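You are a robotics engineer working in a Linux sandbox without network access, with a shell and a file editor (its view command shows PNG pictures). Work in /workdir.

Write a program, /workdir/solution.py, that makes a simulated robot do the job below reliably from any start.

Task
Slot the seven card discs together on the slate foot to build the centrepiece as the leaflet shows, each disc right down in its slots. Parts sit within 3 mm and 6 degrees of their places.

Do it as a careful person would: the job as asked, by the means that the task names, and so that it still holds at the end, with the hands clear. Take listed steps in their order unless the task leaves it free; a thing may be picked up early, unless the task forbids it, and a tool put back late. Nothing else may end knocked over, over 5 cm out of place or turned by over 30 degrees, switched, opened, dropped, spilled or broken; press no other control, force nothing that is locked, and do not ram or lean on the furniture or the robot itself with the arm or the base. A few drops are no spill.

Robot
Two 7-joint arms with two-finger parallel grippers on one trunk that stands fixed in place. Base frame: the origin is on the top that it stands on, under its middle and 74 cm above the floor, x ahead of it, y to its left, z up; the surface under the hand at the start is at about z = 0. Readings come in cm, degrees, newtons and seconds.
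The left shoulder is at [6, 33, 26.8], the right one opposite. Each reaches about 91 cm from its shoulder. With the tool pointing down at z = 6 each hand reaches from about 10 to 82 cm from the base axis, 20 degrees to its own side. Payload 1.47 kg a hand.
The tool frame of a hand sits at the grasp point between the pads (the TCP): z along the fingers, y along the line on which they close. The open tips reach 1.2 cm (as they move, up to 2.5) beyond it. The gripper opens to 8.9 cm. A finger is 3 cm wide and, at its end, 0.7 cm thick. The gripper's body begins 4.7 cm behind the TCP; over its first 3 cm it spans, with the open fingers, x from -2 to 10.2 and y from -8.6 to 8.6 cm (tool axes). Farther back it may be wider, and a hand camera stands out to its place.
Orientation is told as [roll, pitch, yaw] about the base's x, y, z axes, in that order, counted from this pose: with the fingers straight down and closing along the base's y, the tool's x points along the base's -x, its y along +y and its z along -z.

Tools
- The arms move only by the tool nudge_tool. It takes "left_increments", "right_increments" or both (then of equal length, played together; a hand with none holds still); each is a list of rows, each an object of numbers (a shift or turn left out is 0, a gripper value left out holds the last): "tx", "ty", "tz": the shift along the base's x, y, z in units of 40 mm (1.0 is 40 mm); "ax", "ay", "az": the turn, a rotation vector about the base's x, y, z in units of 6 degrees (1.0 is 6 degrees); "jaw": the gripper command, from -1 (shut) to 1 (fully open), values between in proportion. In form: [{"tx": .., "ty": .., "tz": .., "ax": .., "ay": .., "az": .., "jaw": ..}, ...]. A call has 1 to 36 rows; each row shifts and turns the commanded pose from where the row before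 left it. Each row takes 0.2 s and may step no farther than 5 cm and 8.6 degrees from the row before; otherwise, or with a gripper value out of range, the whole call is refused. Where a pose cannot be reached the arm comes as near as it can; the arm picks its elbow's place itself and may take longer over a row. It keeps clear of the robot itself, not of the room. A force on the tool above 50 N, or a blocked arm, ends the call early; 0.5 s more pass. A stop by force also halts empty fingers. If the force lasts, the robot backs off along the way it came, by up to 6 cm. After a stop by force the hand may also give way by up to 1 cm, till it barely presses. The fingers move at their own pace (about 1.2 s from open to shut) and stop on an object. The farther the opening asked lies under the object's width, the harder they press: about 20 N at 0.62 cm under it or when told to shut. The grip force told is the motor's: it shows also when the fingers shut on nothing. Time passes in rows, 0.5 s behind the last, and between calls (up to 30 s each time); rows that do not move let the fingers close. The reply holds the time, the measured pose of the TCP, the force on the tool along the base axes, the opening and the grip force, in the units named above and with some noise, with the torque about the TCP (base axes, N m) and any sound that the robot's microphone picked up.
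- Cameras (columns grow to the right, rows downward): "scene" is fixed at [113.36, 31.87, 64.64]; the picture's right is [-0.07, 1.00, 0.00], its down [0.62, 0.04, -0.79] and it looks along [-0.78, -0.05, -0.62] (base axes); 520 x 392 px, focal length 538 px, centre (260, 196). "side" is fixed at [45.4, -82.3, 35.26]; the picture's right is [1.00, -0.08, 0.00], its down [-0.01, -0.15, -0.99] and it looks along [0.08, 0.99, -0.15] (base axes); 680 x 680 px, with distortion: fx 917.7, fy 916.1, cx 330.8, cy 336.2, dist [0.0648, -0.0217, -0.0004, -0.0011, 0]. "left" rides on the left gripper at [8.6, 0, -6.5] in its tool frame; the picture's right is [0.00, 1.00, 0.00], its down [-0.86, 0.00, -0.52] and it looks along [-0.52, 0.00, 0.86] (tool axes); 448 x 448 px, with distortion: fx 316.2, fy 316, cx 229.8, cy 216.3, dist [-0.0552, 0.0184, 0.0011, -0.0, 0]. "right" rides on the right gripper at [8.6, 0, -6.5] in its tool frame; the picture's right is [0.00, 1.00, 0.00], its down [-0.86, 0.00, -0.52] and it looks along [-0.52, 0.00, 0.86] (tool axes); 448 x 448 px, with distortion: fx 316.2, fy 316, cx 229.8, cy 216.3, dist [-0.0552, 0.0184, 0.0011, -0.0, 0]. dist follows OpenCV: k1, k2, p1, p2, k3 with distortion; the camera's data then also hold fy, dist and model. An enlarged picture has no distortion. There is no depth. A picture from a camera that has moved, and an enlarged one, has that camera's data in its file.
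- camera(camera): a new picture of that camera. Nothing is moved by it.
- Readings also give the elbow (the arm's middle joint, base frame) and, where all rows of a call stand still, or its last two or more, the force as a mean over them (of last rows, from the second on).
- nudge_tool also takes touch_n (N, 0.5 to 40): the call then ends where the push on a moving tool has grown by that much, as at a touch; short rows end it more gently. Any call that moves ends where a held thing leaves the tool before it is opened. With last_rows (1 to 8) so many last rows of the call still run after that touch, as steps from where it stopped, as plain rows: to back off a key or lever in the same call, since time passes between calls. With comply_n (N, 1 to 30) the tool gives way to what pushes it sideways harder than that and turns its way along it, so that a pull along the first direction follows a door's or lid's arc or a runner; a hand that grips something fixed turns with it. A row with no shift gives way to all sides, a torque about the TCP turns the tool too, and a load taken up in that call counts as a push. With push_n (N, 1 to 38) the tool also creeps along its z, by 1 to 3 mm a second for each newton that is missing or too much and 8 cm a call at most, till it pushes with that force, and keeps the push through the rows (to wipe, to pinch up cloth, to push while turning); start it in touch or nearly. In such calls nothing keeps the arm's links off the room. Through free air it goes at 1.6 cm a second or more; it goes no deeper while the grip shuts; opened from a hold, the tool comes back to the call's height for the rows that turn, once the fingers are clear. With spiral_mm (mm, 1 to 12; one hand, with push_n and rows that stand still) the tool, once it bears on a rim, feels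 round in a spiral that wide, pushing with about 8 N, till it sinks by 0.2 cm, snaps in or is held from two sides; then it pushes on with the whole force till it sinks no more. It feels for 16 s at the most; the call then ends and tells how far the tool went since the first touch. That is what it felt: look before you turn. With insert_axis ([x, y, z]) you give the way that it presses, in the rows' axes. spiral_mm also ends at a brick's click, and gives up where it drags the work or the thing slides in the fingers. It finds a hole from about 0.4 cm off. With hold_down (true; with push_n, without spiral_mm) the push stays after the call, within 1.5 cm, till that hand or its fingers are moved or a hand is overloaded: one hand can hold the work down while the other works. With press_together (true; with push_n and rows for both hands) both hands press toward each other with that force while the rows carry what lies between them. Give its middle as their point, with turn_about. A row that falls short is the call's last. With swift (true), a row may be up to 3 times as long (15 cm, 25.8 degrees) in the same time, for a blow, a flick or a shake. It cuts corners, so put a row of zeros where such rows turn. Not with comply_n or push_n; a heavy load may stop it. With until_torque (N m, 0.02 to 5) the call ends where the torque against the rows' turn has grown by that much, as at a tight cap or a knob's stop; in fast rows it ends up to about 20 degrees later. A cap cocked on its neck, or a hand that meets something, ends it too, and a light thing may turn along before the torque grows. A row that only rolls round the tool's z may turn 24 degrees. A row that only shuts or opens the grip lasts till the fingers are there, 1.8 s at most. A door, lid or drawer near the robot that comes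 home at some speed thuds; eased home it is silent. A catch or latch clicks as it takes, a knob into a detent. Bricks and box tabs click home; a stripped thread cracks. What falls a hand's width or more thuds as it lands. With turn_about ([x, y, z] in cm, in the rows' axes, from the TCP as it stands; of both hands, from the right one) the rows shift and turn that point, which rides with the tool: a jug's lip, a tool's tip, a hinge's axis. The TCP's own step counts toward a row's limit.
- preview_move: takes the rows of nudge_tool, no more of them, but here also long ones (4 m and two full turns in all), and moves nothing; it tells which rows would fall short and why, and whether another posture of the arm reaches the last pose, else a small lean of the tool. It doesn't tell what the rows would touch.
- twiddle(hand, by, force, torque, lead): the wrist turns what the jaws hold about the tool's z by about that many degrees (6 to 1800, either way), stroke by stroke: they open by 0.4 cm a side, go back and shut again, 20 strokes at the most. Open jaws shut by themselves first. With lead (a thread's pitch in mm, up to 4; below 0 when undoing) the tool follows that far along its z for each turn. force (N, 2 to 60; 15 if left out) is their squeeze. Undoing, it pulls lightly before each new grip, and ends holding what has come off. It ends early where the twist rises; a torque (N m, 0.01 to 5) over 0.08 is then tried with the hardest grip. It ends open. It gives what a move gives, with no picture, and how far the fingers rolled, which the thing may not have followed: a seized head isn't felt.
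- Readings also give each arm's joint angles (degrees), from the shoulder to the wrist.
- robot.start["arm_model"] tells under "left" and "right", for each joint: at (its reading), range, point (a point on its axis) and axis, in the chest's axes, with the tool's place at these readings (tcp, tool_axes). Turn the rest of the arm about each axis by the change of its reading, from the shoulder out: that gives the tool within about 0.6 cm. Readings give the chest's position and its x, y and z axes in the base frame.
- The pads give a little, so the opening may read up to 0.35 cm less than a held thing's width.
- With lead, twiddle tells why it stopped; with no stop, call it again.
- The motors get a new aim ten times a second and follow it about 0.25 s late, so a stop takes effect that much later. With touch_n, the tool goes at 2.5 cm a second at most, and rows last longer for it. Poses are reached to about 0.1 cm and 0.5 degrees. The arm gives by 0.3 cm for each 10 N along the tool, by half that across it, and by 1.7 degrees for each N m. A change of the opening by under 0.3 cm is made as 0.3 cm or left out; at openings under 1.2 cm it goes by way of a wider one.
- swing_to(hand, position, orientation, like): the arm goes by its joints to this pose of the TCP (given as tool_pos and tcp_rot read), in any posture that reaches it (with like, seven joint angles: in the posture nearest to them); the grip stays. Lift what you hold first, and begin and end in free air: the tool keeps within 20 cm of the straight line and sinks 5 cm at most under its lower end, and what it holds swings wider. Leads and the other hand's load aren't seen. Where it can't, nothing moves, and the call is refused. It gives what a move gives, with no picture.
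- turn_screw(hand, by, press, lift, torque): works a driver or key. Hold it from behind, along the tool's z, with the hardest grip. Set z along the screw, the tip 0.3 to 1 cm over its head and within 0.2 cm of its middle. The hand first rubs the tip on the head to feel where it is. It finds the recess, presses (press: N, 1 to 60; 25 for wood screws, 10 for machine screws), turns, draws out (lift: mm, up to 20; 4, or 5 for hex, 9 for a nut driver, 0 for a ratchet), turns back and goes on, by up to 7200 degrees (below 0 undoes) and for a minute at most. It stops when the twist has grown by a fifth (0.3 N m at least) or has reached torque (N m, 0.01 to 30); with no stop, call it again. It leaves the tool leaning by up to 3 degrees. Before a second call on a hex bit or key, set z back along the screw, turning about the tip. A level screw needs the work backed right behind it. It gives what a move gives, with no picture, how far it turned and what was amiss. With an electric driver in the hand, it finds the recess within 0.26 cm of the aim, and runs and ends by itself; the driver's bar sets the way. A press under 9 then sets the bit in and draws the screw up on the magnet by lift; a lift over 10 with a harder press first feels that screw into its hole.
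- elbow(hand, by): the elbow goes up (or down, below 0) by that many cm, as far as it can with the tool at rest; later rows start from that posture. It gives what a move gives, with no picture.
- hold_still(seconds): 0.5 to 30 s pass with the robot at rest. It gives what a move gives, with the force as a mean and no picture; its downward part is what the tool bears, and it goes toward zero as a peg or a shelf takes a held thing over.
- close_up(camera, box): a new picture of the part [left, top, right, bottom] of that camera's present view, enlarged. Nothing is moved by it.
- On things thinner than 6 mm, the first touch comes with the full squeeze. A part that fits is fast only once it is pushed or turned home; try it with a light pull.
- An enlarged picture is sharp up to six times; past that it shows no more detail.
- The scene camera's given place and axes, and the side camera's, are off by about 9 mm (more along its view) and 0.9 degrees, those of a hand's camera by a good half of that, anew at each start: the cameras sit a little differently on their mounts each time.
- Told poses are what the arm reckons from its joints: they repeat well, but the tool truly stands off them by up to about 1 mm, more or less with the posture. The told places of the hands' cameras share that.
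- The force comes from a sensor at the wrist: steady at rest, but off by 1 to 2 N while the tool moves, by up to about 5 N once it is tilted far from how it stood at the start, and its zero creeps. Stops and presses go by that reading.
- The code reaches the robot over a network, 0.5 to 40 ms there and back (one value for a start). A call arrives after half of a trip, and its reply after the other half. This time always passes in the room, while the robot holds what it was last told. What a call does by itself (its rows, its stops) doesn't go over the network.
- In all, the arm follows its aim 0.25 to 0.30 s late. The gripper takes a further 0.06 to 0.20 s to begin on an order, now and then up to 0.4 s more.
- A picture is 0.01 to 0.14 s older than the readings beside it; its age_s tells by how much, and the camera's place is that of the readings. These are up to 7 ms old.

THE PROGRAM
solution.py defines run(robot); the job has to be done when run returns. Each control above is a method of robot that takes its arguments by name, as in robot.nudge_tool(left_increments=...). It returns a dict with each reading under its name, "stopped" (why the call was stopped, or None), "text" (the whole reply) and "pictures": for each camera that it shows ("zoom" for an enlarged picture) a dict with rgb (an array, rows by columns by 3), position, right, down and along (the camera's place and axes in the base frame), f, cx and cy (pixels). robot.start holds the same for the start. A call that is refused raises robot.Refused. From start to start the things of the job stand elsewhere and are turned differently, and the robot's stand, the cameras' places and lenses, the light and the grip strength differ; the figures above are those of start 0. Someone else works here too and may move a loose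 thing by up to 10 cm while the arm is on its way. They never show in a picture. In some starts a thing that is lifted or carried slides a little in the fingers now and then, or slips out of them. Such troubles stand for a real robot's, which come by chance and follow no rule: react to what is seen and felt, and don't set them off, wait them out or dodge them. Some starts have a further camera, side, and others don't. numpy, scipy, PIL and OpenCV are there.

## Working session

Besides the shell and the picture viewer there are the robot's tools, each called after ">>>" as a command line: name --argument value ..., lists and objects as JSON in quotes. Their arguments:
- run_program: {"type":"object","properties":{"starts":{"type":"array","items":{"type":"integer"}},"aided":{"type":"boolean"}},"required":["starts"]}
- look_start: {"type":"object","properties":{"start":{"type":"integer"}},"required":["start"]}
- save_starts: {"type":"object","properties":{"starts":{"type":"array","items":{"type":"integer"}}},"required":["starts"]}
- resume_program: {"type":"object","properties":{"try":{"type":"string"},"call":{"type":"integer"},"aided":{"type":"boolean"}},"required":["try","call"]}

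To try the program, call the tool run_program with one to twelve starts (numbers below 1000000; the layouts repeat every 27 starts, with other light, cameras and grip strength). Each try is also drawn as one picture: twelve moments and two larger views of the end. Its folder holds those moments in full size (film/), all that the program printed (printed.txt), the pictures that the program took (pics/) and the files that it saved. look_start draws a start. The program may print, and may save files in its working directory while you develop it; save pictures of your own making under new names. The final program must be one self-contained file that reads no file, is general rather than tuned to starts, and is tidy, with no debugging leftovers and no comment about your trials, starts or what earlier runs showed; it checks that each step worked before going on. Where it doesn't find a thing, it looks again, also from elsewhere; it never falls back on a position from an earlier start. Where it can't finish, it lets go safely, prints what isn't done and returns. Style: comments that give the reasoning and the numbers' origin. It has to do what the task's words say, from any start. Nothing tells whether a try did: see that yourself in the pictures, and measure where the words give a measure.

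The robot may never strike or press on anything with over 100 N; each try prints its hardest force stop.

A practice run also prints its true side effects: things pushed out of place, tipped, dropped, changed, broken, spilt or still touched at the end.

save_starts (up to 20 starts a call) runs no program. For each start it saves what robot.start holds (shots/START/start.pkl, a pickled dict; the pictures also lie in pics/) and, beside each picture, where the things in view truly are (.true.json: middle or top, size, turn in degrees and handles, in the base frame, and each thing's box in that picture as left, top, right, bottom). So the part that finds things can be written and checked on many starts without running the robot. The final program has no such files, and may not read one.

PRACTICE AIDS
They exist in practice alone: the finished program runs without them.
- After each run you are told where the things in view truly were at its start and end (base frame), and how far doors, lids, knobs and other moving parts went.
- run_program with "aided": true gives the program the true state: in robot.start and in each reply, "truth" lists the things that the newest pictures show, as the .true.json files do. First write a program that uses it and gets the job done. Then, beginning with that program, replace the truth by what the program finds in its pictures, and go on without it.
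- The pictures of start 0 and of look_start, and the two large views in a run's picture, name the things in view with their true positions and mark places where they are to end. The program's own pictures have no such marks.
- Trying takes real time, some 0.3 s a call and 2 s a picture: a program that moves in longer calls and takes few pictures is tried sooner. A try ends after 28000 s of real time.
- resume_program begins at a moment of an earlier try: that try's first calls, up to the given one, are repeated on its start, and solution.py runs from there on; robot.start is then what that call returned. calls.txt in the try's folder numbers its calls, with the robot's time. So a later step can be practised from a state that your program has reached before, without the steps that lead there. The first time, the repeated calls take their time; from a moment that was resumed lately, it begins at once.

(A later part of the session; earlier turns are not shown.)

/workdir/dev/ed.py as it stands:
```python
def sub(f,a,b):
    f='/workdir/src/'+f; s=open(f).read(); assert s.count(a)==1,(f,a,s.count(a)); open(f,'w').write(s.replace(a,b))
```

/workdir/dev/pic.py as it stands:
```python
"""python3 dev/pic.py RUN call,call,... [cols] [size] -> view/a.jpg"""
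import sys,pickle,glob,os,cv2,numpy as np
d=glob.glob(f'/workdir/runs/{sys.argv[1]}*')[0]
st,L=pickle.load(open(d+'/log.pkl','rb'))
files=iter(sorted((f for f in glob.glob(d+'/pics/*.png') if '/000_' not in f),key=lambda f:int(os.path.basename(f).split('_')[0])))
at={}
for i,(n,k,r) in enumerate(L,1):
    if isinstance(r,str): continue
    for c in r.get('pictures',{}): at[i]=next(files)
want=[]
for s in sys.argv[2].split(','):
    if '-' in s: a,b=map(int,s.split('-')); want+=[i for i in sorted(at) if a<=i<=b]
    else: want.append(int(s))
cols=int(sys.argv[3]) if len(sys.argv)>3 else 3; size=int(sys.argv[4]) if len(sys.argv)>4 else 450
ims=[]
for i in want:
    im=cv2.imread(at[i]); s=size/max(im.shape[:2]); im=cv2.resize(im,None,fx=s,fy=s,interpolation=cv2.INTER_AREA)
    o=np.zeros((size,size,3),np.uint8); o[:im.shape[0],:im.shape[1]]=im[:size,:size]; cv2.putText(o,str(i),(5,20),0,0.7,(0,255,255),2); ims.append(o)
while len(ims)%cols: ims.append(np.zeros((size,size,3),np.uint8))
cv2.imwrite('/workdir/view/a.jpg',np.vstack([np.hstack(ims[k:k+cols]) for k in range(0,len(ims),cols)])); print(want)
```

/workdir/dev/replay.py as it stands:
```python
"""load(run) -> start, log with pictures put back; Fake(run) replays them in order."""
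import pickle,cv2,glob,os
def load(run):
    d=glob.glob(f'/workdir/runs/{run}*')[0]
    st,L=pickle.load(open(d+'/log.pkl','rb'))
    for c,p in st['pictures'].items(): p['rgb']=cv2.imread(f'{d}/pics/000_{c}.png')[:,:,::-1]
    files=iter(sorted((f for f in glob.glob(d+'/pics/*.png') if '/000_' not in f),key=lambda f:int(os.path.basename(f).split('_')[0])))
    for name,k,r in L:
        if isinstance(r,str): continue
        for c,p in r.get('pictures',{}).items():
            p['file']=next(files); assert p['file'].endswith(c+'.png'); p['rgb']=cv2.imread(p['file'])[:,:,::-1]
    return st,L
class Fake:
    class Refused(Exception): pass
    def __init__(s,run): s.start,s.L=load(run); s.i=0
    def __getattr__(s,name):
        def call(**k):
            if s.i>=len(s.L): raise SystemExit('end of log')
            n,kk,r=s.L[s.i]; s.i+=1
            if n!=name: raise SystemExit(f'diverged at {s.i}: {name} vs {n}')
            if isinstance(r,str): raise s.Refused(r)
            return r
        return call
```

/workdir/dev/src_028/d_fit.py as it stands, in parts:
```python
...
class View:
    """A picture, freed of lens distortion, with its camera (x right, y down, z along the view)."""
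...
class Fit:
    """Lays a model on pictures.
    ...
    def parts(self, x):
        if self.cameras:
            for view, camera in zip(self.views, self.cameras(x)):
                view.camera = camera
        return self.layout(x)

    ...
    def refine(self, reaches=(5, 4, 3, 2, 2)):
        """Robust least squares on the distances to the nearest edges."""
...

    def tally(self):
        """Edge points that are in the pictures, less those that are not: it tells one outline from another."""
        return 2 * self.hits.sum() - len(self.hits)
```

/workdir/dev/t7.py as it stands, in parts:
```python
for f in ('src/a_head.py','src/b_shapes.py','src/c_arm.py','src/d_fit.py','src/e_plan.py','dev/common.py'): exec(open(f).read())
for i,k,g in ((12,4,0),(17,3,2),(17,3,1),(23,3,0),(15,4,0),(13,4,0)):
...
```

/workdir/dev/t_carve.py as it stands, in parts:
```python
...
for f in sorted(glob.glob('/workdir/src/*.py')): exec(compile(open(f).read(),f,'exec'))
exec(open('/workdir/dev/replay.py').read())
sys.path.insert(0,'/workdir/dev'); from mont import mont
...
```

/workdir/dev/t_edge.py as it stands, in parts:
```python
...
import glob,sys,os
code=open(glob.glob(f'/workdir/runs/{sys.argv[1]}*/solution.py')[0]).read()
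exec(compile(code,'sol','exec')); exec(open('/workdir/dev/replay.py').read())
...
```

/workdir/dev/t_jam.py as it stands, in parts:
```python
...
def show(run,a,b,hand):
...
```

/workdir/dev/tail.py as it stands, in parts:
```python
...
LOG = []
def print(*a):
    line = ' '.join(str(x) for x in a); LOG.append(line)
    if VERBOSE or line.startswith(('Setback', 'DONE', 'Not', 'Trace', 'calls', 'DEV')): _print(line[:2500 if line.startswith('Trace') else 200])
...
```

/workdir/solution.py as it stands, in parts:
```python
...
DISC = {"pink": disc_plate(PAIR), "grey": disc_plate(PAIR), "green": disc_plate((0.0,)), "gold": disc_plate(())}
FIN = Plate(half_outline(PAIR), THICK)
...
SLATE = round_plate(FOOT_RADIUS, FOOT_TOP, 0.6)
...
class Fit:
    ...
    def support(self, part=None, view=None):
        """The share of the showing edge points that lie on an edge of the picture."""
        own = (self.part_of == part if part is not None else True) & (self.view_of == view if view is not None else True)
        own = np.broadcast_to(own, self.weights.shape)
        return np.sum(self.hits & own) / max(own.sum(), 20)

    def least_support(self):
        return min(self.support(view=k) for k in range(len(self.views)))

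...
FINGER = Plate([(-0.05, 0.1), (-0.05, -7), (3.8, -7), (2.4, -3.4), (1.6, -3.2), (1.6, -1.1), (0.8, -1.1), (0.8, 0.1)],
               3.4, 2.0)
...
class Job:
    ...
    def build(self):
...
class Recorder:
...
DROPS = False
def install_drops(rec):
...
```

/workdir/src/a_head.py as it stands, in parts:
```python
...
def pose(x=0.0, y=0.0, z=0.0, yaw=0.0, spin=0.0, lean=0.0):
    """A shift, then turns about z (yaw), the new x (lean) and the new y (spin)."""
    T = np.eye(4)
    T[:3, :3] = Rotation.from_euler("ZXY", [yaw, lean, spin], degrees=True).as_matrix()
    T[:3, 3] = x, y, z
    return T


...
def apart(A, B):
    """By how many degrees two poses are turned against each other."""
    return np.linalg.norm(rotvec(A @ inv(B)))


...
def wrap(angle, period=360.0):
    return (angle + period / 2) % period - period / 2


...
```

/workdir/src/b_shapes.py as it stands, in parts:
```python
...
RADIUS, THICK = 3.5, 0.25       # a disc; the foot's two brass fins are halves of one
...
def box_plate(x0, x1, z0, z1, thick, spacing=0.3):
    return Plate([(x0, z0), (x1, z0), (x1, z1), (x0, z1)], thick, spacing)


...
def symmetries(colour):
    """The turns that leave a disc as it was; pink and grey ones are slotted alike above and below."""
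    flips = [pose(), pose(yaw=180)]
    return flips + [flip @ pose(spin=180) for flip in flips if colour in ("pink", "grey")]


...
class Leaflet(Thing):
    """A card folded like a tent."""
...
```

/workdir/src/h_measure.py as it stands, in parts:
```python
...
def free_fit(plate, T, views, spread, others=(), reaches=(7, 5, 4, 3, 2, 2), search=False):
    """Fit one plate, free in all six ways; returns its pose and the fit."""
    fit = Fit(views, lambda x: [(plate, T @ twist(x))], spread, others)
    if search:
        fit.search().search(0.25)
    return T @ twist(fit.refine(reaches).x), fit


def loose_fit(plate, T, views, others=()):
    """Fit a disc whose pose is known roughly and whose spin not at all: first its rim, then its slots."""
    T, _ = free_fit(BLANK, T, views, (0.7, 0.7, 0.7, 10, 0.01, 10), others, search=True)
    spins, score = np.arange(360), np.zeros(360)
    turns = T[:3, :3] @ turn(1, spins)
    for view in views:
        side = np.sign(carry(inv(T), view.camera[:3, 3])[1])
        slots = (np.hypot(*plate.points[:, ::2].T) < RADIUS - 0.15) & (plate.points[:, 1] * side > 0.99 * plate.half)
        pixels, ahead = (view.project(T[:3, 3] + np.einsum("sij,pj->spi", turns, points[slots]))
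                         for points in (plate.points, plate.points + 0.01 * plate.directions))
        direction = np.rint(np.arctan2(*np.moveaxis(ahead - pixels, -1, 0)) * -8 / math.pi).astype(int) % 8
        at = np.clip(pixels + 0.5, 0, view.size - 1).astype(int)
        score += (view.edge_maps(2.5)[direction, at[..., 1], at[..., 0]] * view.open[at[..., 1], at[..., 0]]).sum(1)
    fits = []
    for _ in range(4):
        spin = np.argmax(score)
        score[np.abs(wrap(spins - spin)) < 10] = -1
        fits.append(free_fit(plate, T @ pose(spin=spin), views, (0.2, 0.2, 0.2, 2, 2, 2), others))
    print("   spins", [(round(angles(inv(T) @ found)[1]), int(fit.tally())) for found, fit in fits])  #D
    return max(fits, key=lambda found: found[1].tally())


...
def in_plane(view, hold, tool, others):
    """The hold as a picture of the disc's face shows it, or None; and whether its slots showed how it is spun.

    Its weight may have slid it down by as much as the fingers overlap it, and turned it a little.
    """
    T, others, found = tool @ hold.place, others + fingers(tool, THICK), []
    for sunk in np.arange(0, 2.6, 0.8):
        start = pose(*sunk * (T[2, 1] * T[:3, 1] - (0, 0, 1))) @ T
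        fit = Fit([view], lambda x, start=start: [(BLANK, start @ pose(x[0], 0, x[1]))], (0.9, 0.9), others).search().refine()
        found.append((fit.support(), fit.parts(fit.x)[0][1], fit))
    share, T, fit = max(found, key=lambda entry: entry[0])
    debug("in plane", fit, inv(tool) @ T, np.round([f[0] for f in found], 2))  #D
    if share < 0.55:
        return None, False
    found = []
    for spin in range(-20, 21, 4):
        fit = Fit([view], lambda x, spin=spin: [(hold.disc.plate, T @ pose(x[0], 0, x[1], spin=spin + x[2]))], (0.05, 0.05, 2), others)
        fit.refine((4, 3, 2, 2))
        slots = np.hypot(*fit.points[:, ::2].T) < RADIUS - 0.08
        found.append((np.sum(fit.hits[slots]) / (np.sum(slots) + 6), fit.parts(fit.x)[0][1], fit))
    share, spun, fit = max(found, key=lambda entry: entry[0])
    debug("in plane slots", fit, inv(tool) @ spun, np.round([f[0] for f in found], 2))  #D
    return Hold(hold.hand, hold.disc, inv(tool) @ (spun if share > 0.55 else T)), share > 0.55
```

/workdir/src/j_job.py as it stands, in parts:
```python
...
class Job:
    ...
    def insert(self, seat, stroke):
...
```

View /workdir/view/a.jpg

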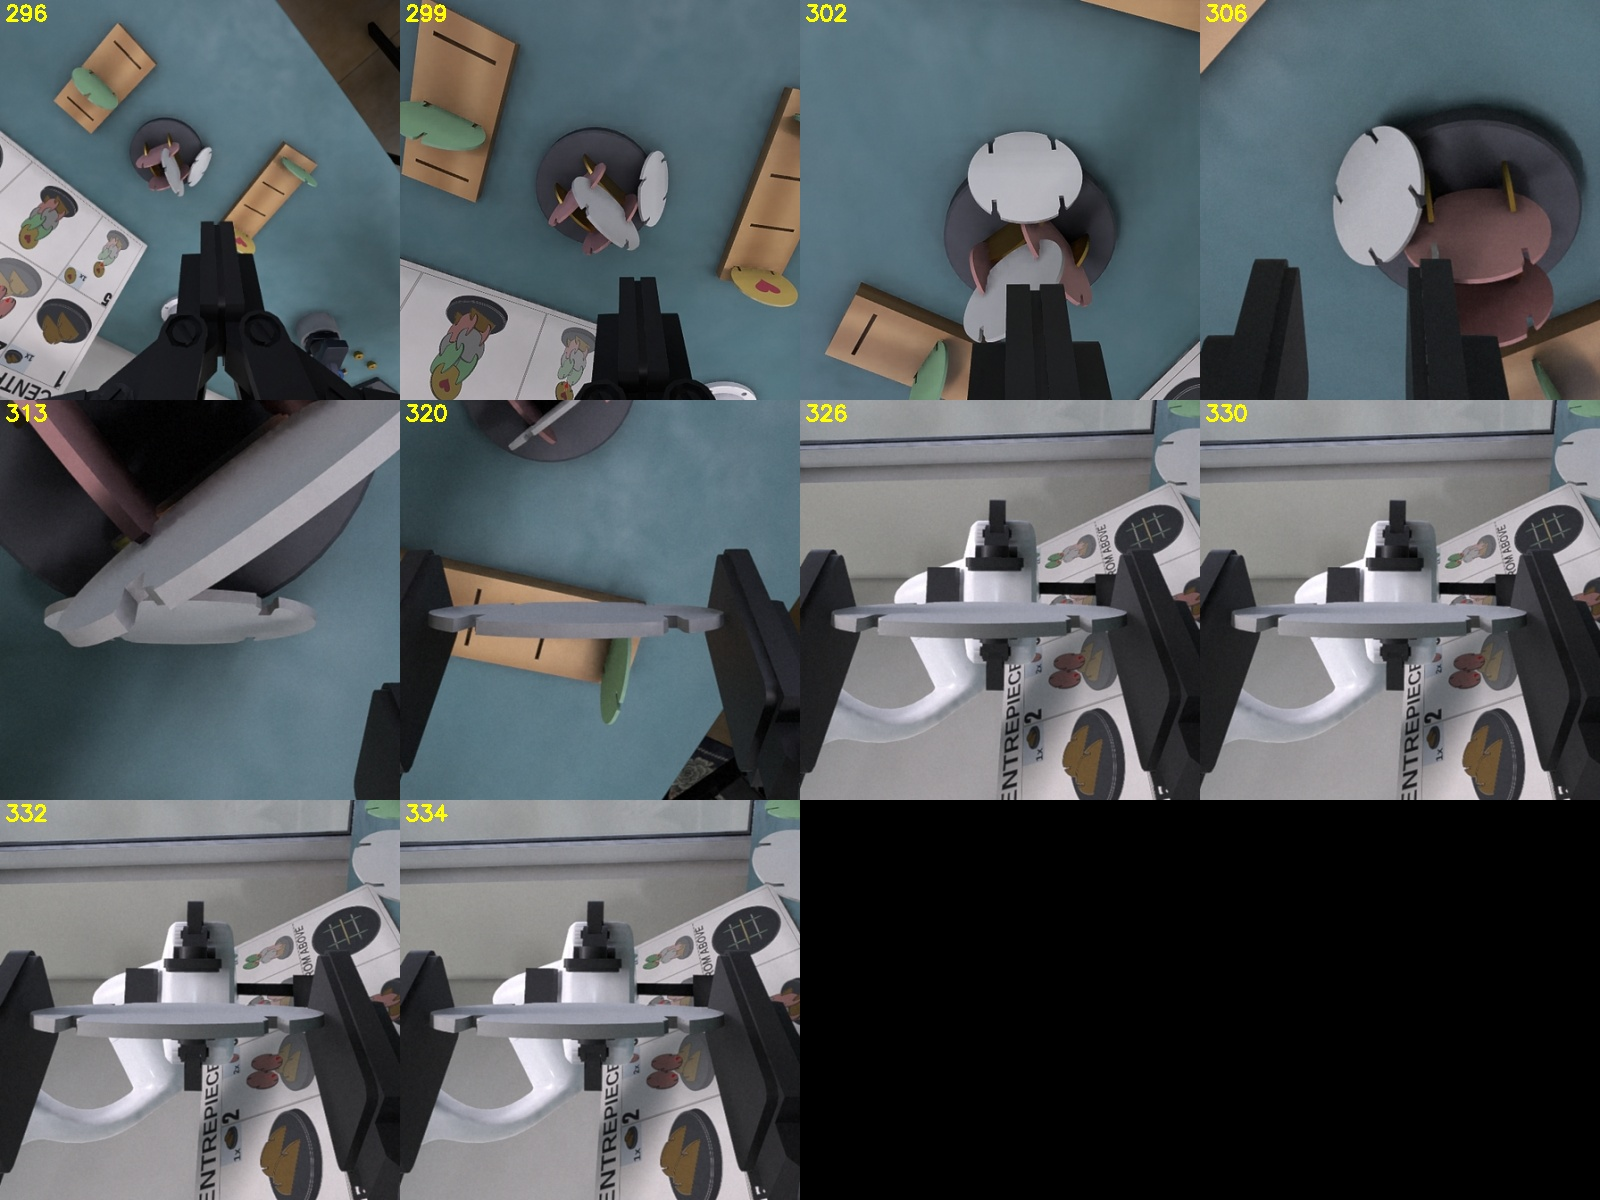

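```bash
cd /workdir; ls runs | grep -E "^02[3-9]" | tr '\n' ' '; cat > dev/t_collect.py <<'EOF'
"""python3 dev/t_collect.py RUN [lastcall]: pickle the inputs of all loose_fit calls"""
import glob,sys,os
code=open(glob.glob(f'/workdir/runs/{sys.argv[1]}*/solution.py')[0]).read()
exec(compile(code,'sol','exec')); exec(open('/workdir/dev/replay.py').read())
fake=Fake(sys.argv[1])
if len(sys.argv)>2: fake.L=fake.L[:int(sys.argv[2])]
rec=Recorder(fake)
if DROPS: install_drops(rec)
names={id(p):k for k,p in {**DISC,'fin':FIN,'slate':SLATE,'finger':FINGER}.items()}
def pack(plates): return [(names.get(id(p)) or (p.low,p.high),T) for p,T in plates]
cases=[]; _lf=loose_fit
def loose_fit(plate,T,views,others=()):
    found,fit=_lf(plate,T,views,others)
    cases.append(dict(call=fake.i,plate=names[id(plate)],T=T,others=pack(others),found=found,support=fit.support(),least=fit.least_support(),
       views=[dict(rgb=v.rgb,f=v.f,centre=v.centre,camera=v.camera.copy(),in_front=pack(v.in_front),open=v.open) for v in views]))
    return found,fit
_print=lambda *a:None
try: Job(rec).build()
except BaseException as e: sys.stdout.write(repr(e)[:100]+'\n')
pickle.dump(cases,open(f'/workdir/view/loose_{sys.argv[1]}.pkl','wb')); sys.stdout.write(f'{sys.argv[1]} {len(cases)} cases, to call {fake.i} of {len(fake.L)}\n')
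EOF
(python3 dev/t_collect.py 031_start6; python3 dev/t_collect.py 031_start13 403) & (python3 dev/t_collect.py 031_start25; python3 dev/t_collect.py 031_start19 440); wait
```

```text
023_start12 024_start23 025_start12 025_start23 026_start18 026_start20 026_start24 026_start3 026_start4 026_start5 027_start18 028_start19 028_start25 028_start6 029_start19 031_start6 23 cases, to call 721 of 721
031_start25 16 cases, to call 803 of 803
SystemExit('end of log')
031_start13 15 cases, to call 403 of 403
SystemExit('end of log')
031_start19 11 cases, to call 440 of 440
```

```bash
cd /workdir; grep -c "spins" runs/02[2-9]*/full.txt | grep -v ":0"; (for r in 026_start18 026_start20 026_start24 028_start25; do python3 dev/t_collect.py $r; done) & (for r in 026_start3 026_start4 026_start5 028_start6 ; do python3 dev/t_collect.py $r; done); wait
```

```text
runs/022_start13/full.txt:1
runs/022_start23/full.txt:1
runs/025_start23/full.txt:12
runs/026_start18/full.txt:3
runs/026_start24/full.txt:1
runs/026_start4/full.txt:7
runs/028_start19/full.txt:15
runs/028_start25/full.txt:15
runs/028_start6/full.txt:35
026_start3 0 cases, to call 271 of 271
026_start18 3 cases, to call 409 of 409
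026_start4 7 cases, to call 398 of 398
026_start5 0 cases, to call 247 of 247
026_start20 0 cases, to call 291 of 291
026_start24 1 cases, to call 322 of 322
028_start25 15 cases, to call 643 of 643
028_start6 35 cases, to call 1002 of 1002
```

```bash
cd /workdir; python3 - <<'EOF'
import sys,re; sys.path.insert(0,'dev')
from ed import sub
s=open('src/h_measure.py').read()
a=s.index('    spins, score = np.arange(360), np.zeros(360)'); b=s.index('    print("   spins"')
s=s[:a]+'''    spins, fits = np.arange(0, 360, 4), []
    tallies = np.array([Fit(views, lambda x: [(plate, T @ pose(spin=spin + x[0]))], [2], others).refine([4]).tally() for spin in spins])
    for _ in range(4):
        spin = spins[np.argmax(tallies)]
        tallies[np.abs(wrap(spins - spin)) < 10] = tallies.min()
        fits.append(free_fit(plate, T @ pose(spin=spin), views, (0.2, 0.2, 0.2, 2, 2, 2), others))
'''+s[b:]
open('src/h_measure.py','w').write(s)
sub('d_fit.py','''    def tally(self):''','''    def slot_support(self):
        """The same for the slots of a disc; it is low if few of them show."""
        slots = np.hypot(*self.points[:, ::2].T) < RADIUS - 0.08
        return np.sum(self.hits[slots]) / (np.sum(slots) + 6)

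    def tally(self):''')
sub('h_measure.py','''        fit.refine((4, 3, 2, 2))
        slots = np.hypot(*fit.points[:, ::2].T) < RADIUS - 0.08
        found.append((np.sum(fit.hits[slots]) / (np.sum(slots) + 6), fit.parts(fit.x)[0][1], fit))''','''        found.append((fit.refine((4, 3, 2, 2)).slot_support(), fit.parts(fit.x)[0][1], fit))''')
EOF
cat > dev/t_loose.py <<'EOF'
import glob,sys,os,time
for f in sorted(glob.glob('/workdir/src/*.py'))+['/workdir/dev/tail.py']: exec(compile(open(f).read(),f,'exec'))
P={**DISC,'fin':FIN,'slate':SLATE,'finger':FINGER}
def unpack(pl):
    out=[]
    for n,T in pl:
        if isinstance(n,str): out.append((P[n],T))
        else:
            lo,hi=n; key=tuple(np.round(hi,2))
            if key not in P: P[key]=Leaflet().parts[0].plate if hi[2]>20 else box_plate(lo[0],hi[0],lo[2],hi[2],2*hi[1])
            out.append((P[key],T))
    return out
def mk(v):
    c=v['camera']; w=View(dict(rgb=v['rgb'],f=v['f'],cx=v['centre'][0],cy=v['centre'][1],right=c[:3,0],down=c[:3,1],along=c[:3,2],position=c[:3,3]))
    w.in_front=unpack(v['in_front']); w.open=v['open']; return w
files=sorted(glob.glob('/workdir/view/loose_*.pkl'))[int(sys.argv[1])::2]
for f in files:
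    for k,c in enumerate(pickle.load(open(f,'rb'))):
        if c['support']<0.5: continue
        views=[mk(v) for v in c['views']]; t=time.time()
        T,fit=loose_fit(P[c['plate']],c['T'],views,unpack(c['others']))
        d=min(apart(T@s,c['found']) for s in symmetries(c['plate']))
        _print(f[20:-4],k,c['call'],c['plate'],len(views),f"old {c['support']:.2f} new {fit.support():.2f} least {fit.least_support():.2f} slots {fit.slot_support():.2f} diff {d:.0f} {time.time()-t:.1f}s",LOG[-1][9:])
EOF
python3 dev/t_loose.py 0 > view/a.txt & python3 dev/t_loose.py 1 > view/b.txt; wait; cat view/a.txt view/b.txt | cut -c1-150
```

```text
026_start18 2 365 gold 2 old 0.91 new 0.91 least 0.90 slots 0.80 diff 0 1.2s [(10, 397), (3, 334), (26, 307), (102, 297)]
026_start24 0 294 gold 2 old 0.94 new 0.94 least 0.91 slots 0.68 diff 0 1.3s [(-10, 441), (-20, 384), (-3, 364), (-85, 342)]
026_start4 0 136 grey 2 old 0.92 new 0.92 least 0.92 slots 0.87 diff 0 1.3s [(-2, 483), (178, 483), (89, 318), (-91, 320)]
026_start4 1 163 grey 2 old 0.88 new 0.89 least 0.85 slots 0.88 diff 0 1.2s [(172, 411), (-8, 415), (82, 280), (-98, 278)]
026_start4 2 194 grey 2 old 0.90 new 0.91 least 0.88 slots 0.86 diff 0 1.2s [(-126, 543), (54, 544), (62, 234), (-118, 236)]
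026_start4 3 212 grey 2 old 0.89 new 0.89 least 0.81 slots 0.88 diff 0 1.3s [(91, 470), (-89, 470), (84, 163), (-96, 163)]
026_start4 4 231 grey 2 old 0.95 new 0.95 least 0.90 slots 0.95 diff 0 1.3s [(79, 558), (-101, 559), (86, 228), (-93, 225)]
026_start4 5 250 grey 1 old 0.91 new 0.91 least 0.91 slots 0.86 diff 0 0.6s [(0, 251), (180, 251), (89, 58), (-91, 58)]
026_start4 6 255 grey 1 old 0.93 new 0.93 least 0.93 slots 0.92 diff 0 0.6s [(0, 264), (180, 264), (34, 23), (-146, 21)]
028_start25 0 70 pink 2 old 0.87 new 0.87 least 0.84 slots 0.84 diff 0 1.3s [(177, 401), (-3, 401), (5, 215), (-175, 217)]
028_start25 2 136 pink 3 old 0.81 new 0.81 least 0.71 slots 0.74 diff 0 1.8s [(0, 485), (-180, 485), (-172, 283), (8, 289)]
028_start25 3 165 grey 2 old 0.97 new 0.97 least 0.97 slots 0.94 diff 0 1.2s [(76, 505), (-104, 505), (166, 229), (-14, 234)]
028_start25 4 185 grey 2 old 0.84 new 0.84 least 0.83 slots 0.88 diff 0 1.2s [(90, 461), (-90, 461), (82, 181), (-98, 182)]
028_start25 5 225 grey 1 old 0.92 new 0.92 least 0.92 slots 0.91 diff 0 0.5s [(0, 266), (-180, 266), (89, 60), (-91, 56)]
028_start25 6 232 grey 1 old 0.88 new 0.88 least 0.88 slots 0.86 diff 0 0.5s [(0, 239), (180, 239), (91, 52), (-89, 46)]
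028_start25 7 318 grey 2 old 0.99 new 0.99 least 0.98 slots 0.97 diff 0 1.2s [(109, 662), (-71, 662), (116, 319), (-64, 321)]
028_start25 8 334 grey 1 old 0.85 new 0.85 least 0.85 slots 0.85 diff 0 0.5s [(0, 221), (180, 221), (88, 39), (-92, 39)]
028_start25 9 340 grey 1 old 0.86 new 0.86 least 0.86 slots 0.86 diff 0 0.5s [(0, 222), (180, 222), (91, 28), (-89, 30)]
028_start25 10 425 green 2 old 0.96 new 0.96 least 0.93 slots 0.95 diff 0 1.3s [(-85, 579), (-78, 339), (51, 269), (130, 272)]
028_start25 11 451 green 2 old 0.90 new 0.90 least 0.87 slots 0.82 diff 0 1.2s [(-61, 508), (75, 245), (163, 254), (-67, 282)]
028_start25 12 523 green 1 old 0.92 new 0.92 least 0.92 slots 0.84 diff 0 0.5s [(0, 246), (136, 99), (146, 92), (168, 75)]
028_start25 13 528 green 1 old 0.94 new 0.94 least 0.94 slots 0.86 diff 0 0.5s [(0, 259), (144, 107), (-46, 83), (-70, 87)]
028_start25 14 589 green 2 old 0.91 new 0.91 least 0.91 slots 0.77 diff 0 1.2s [(0, 435), (-136, 262), (6, 329), (136, 235)]
031_start13 0 77 pink 2 old 0.88 new 0.88 least 0.80 slots 0.90 diff 0 1.2s [(45, 459), (-135, 457), (52, 134), (-128, 134)]
031_start13 1 111 pink 1 old 0.90 new 0.91 least 0.91 slots 0.93 diff 0 0.5s [(178, 248), (-2, 248), (109, 22), (-72, 20)]
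031_start13 2 116 pink 1 old 0.88 new 0.88 least 0.88 slots 0.89 diff 0 0.5s [(0, 237), (180, 237), (91, 18), (-89, 18)]
031_start13 3 185 pink 2 old 0.91 new 0.91 least 0.85 slots 0.89 diff 0 1.2s [(16, 497), (-164, 497), (24, 181), (-156, 182)]
031_start13 4 204 pink 1 old 0.97 new 0.97 least 0.97 slots 0.93 diff 0 0.5s [(0, 293), (180, 293), (111, 72), (-69, 72)]
031_start13 5 212 pink 1 old 0.94 new 0.94 least 0.94 slots 0.88 diff 0 0.5s [(0, 277), (-180, 277), (112, 66), (-68, 66)]
031_start13 13 317 grey 3 old 0.58 new 0.57 least 0.24 slots 0.68 diff 2 1.7s [(52, 126), (124, -95), (-128, 126), (-56, -94)]
031_start13 14 343 grey 2 old 0.75 new 0.92 least 0.90 slots 0.82 diff 88 1.2s [(172, 486), (-8, 486), (85, 249), (-95, 249)]
031_start25 0 159 pink 2 old 0.86 new 0.86 least 0.82 slots 0.85 diff 0 1.3s [(3, 485), (-177, 489), (10, 216), (-170, 220)]
031_start25 1 201 pink 1 old 0.89 new 0.89 least 0.89 slots 0.84 diff 0 0.5s [(0, 245), (-180, 245), (89, 63), (-91, 67)]
031_start25 2 208 pink 1 old 0.92 new 0.92 least 0.92 slots 0.84 diff 0 0.5s [(0, 261), (-180, 261), (91, 78), (-89, 78)]
031_start25 3 266 grey 2 old 0.96 new 0.96 least 0.93 slots 0.92 diff 0 1.2s [(54, 510), (-126, 510), (47, 263), (-133, 263)]
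031_start25 4 285 grey 2 old 0.96 new 0.96 least 0.94 slots 0.94 diff 0 1.2s [(89, 605), (-91, 605), (96, 230), (-84, 230)]
031_start25 5 304 grey 2 old 0.93 new 0.93 least 0.87 slots 0.89 diff 0 1.2s [(12, 582), (-168, 582), (5, 264), (19, 270)]
031_start25 6 355 grey 1 old 0.92 new 0.92 least 0.92 slots 0.90 diff 0 0.5s [(-1, 261), (179, 261), (88, 70), (-92, 70)]
031_start25 7 361 grey 1 old 0.88 new 0.88 least 0.88 slots 0.85 diff 0 0.5s [(-2, 236), (178, 236), (170, 72), (-10, 74)]
031_start25 8 450 grey 2 old 0.86 new 0.86 least 0.79 slots 0.71 diff 0 1.2s [(179, 313), (-1, 313), (91, 197), (-89, 200)]
031_start25 9 508 green 2 old 0.91 new 0.91 least 0.91 slots 0.89 diff 0 1.3s [(38, 516), (-107, 258), (42, 324), (173, 259)]
031_start25 10 526 green 1 old 0.93 new 0.93 least 0.93 slots 0.86 diff 0 0.4s [(-1, 194), (24, 54), (-147, 52), (-137, 48)]
031_start25 11 534 green 1 old 0.96 new 0.96 least 0.96 slots 0.92 diff 0 0.4s [(0, 206), (69, 36), (25, 34), (-139, 36)]
031_start25 12 642 green 2 old 0.85 new 0.85 least 0.81 slots 0.76 diff 0 1.2s [(129, 438), (130, 441), (-87, 171), (-6, 185)]
031_start25 13 692 green 2 old 0.98 new 0.98 least 0.97 slots 0.96 diff 0 1.2s [(121, 593), (126, 330), (-103, 273), (-94, 264)]
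031_start25 14 730 green 1 old 0.95 new 0.95 least 0.95 slots 0.89 diff 0 0.5s [(0, 265), (-144, 97), (144, 103), (91, 90)]
031_start25 15 736 green 1 old 0.98 new 0.98 least 0.98 slots 0.92 diff 0 0.5s [(0, 279), (145, 119), (-79, 120), (-70, 109)]
028_start6 0 170 pink 2 old 0.89 new 0.89 least 0.81 slots 0.84 diff 0 1.2s [(-3, 425), (177, 425), (170, 175), (-10, 173)]
028_start6 1 185 pink 1 old 0.93 new 0.93 least 0.93 slots 0.81 diff 0 0.4s [(0, 213), (180, 213), (69, 22), (-111, 20)]
028_start6 2 191 pink 1 old 0.94 new 0.94 least 0.94 slots 0.86 diff 0 0.4s [(0, 225), (180, 225), (65, 20), (-115, 20)]
028_start6 3 264 grey 2 old 0.92 new 0.92 least 0.85 slots 0.88 diff 0 1.2s [(-4, 460), (176, 459), (-177, 220), (86, 204)]
028_start6 4 295 grey 1 old 0.87 new 0.87 least 0.87 slots 0.70 diff 0 0.5s [(0, 184), (-180, 184), (111, 37), (-69, 35)]
028_start6 5 302 grey 1 old 0.96 new 0.96 least 0.96 slots 0.86 diff 0 0.5s [(0, 224), (180, 224), (111, 38), (-69, 36)]
028_start6 8 374 grey 2 old 0.91 new 0.91 least 0.00 slots 0.87 diff 0 0.9s [(-1, 273), (179, 273), (88, 147), (-92, 145)]
028_start6 9 377 grey 3 old 0.87 new 0.87 least 0.00 slots 0.89 diff 0 1.5s [(1, 500), (-179, 498), (-172, 244), (8, 238)]
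028_start6 28 567 grey 2 old 0.84 new 0.84 least 0.80 slots 0.88 diff 0 1.2s [(1, 391), (-179, 391), (-172, 303), (8, 303)]
028_start6 29 774 green 2 old 0.92 new 0.92 least 0.88 slots 0.84 diff 0 1.3s [(62, 510), (68, 305), (-74, 252), (-154, 248)]
028_start6 30 822 green 1 old 0.93 new 0.93 least 0.93 slots 0.89 diff 0 0.5s [(0, 248), (-149, 72), (-136, 57), (136, 62)]
028_start6 31 827 green 1 old 0.97 new 0.97 least 0.97 slots 0.93 diff 0 0.5s [(0, 268), (136, 95), (-136, 81), (-92, 74)]
028_start6 32 879 green 2 old 0.91 new 0.92 least 0.91 slots 0.80 diff 0 1.2s [(1, 426), (-135, 318), (-7, 310), (142, 302)]
028_start6 34 973 gold 2 old 0.93 new 0.93 least 0.88 slots 0.94 diff 0 1.1s [(1, 377), (8, 266), (-7, 278), (71, 226)]
031_start19 0 143 pink 2 old 0.89 new 0.89 least 0.88 slots 0.85 diff 0 1.3s [(-7, 479), (173, 479), (81, 217), (-99, 216)]
031_start19 1 215 grey 2 old 0.95 new 0.95 least 0.91 slots 0.95 diff 0 1.2s [(152, 531), (-28, 531), (-35, 219), (145, 216)]
031_start19 2 235 grey 1 old 0.88 new 0.88 least 0.88 slots 0.84 diff 0 0.4s [(0, 221), (180, 221), (88, 10), (-92, 10)]
031_start19 3 242 grey 1 old 0.92 new 0.92 least 0.92 slots 0.86 diff 0 0.4s [(0, 245), (180, 245), (88, 37), (-92, 37)]
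031_start19 4 286 grey 2 old 0.92 new 0.92 least 0.85 slots 0.92 diff 0 1.2s [(150, 545), (-30, 544), (61, 201), (-119, 215)]
031_start19 5 306 grey 1 old 0.84 new 0.84 least 0.84 slots 0.84 diff 0 0.5s [(0, 200), (180, 200), (68, -5), (-112, -3)]
031_start19 6 314 grey 1 old 0.83 new 0.83 least 0.83 slots 0.76 diff 0 0.5s [(0, 192), (180, 192), (111, 17), (-69, 19)]
031_start19 7 360 green 2 old 0.86 new 0.86 least 0.83 slots 0.78 diff 0 1.2s [(-34, 439), (-41, 276), (102, 222), (-170, 204)]
031_start19 8 375 green 1 old 0.93 new 0.93 least 0.93 slots 0.87 diff 0 0.5s [(0, 251), (135, 106), (-41, 88), (119, 82)]
031_start19 9 380 green 1 old 0.94 new 0.94 least 0.94 slots 0.89 diff 0 0.5s [(0, 258), (139, 119), (128, 120), (92, 99)]
031_start19 10 432 green 2 old 0.92 new 0.91 least 0.91 slots 0.92 diff 0 1.1s [(13, 508), (20, 278), (-123, 220), (-132, 213)]
031_start6 0 73 pink 2 old 0.92 new 0.92 least 0.92 slots 0.83 diff 0 1.1s [(180, 465), (0, 465), (7, 276), (-173, 276)]
031_start6 1 113 pink 2 old 0.92 new 0.92 least 0.84 slots 0.84 diff 0 1.2s [(-1, 513), (179, 513), (88, 203), (-92, 207)]
031_start6 2 128 pink 1 old 0.92 new 0.92 least 0.92 slots 0.81 diff 0 0.4s [(0, 211), (180, 211), (88, 40), (-92, 36)]
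031_start6 3 135 pink 1 old 0.97 new 0.97 least 0.97 slots 0.91 diff 0 0.4s [(0, 231), (-180, 231), (111, 33), (-69, 35)]
031_start6 4 204 grey 2 old 0.92 new 0.92 least 0.87 slots 0.85 diff 0 1.1s [(177, 438), (-3, 438), (5, 231), (-175, 227)]
031_start6 5 235 grey 1 old 0.88 new 0.88 least 0.88 slots 0.73 diff 0 0.4s [(0, 188), (-180, 188), (111, 22), (-69, 22)]
031_start6 6 243 grey 1 old 0.92 new 0.92 least 0.92 slots 0.81 diff 0 0.4s [(0, 212), (180, 212), (110, 28), (-70, 28)]
031_start6 7 302 grey 2 old 0.86 new 0.86 least 0.82 slots 0.91 diff 0 1.2s [(4, 490), (-176, 490), (-168, 230), (12, 233)]
031_start6 8 320 grey 1 old 0.93 new 0.93 least 0.93 slots 0.84 diff 0 0.4s [(0, 221), (-180, 221), (86, 129), (-94, 129)]
031_start6 9 326 grey 1 old 0.75 new 0.88 least 0.88 slots 0.76 diff 84 0.4s [(0, 192), (-180, 192), (89, 143), (-91, 141)]
031_start6 10 330 grey 1 old 0.76 new 0.89 least 0.89 slots 0.77 diff 83 0.4s [(96, 198), (-84, 198), (6, 128), (-174, 126)]
031_start6 11 332 grey 1 old 0.76 new 0.90 least 0.90 slots 0.82 diff 88 0.4s [(97, 201), (-83, 201), (8, 128), (-172, 128)]
031_start6 12 334 grey 1 old 0.76 new 0.88 least 0.88 slots 0.81 diff 85 0.5s [(88, 191), (-92, 191), (178, 128), (-2, 128)]
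031_start6 13 351 grey 2 old 0.88 new 0.88 least 0.87 slots 0.82 diff 0 1.2s [(152, 514), (-28, 514), (62, 255), (-118, 251)]
031_start6 14 389 grey 1 old 0.98 new 0.98 least 0.98 slots 0.90 diff 0 0.5s [(0, 283), (180, 283), (172, 142), (-8, 140)]
031_start6 15 396 grey 1 old 0.89 new 0.89 least 0.89 slots 0.90 diff 0 0.5s [(0, 228), (-180, 228), (107, 57), (142, 54)]
031_start6 16 503 green 2 old 0.96 new 0.96 least 0.96 slots 0.89 diff 0 1.3s [(10, 539), (153, 312), (-126, 276), (146, 314)]
031_start6 17 562 green 2 old 0.95 new 0.95 least 0.95 slots 0.84 diff 0 1.2s [(153, 568), (146, 329), (18, 279), (-62, 292)]
031_start6 18 605 green 1 old 0.90 new 0.90 least 0.90 slots 0.92 diff 0 0.5s [(0, 233), (-137, 67), (143, 72), (-178, 40)]
031_start6 19 610 green 1 old 0.97 new 0.97 least 0.97 slots 0.88 diff 0 0.5s [(0, 267), (153, 107), (17, 99), (176, 95)]
031_start6 20 665 gold 2 old 0.70 new 0.70 least 0.57 slots 0.83 diff 0 1.2s [(-38, 203), (-31, 91), (42, 125), (54, 110)]
031_start6 21 684 gold 1 old 0.96 new 0.96 least 0.96 slots 0.87 diff 0 0.5s [(-1, 245), (-177, 132), (172, 122), (91, 128)]
031_start6 22 691 gold 1 old 0.97 new 0.97 least 0.97 slots 0.89 diff 0 0.5s [(0, 248), (-91, 126), (160, 130), (144, 126)]
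```

```bash
cd /workdir; python3 dev/pic.py 031_start13 252-338 5 320; grep -n "leaflet" runs/031_start13/full.txt | head -3
```

```text
[258, 261, 264, 267, 272, 277, 283, 287, 293, 296, 301, 305, 310, 314, 317, 322, 326, 330, 333, 338]
5:find leaflet 0 0.75 0.38 [50.   6.5] -78
670:find leaflet 0 0.28 0.16 [50.  7.] -78
671:find leaflet 1 0.87 0.24 [50.   7.5] -78
```

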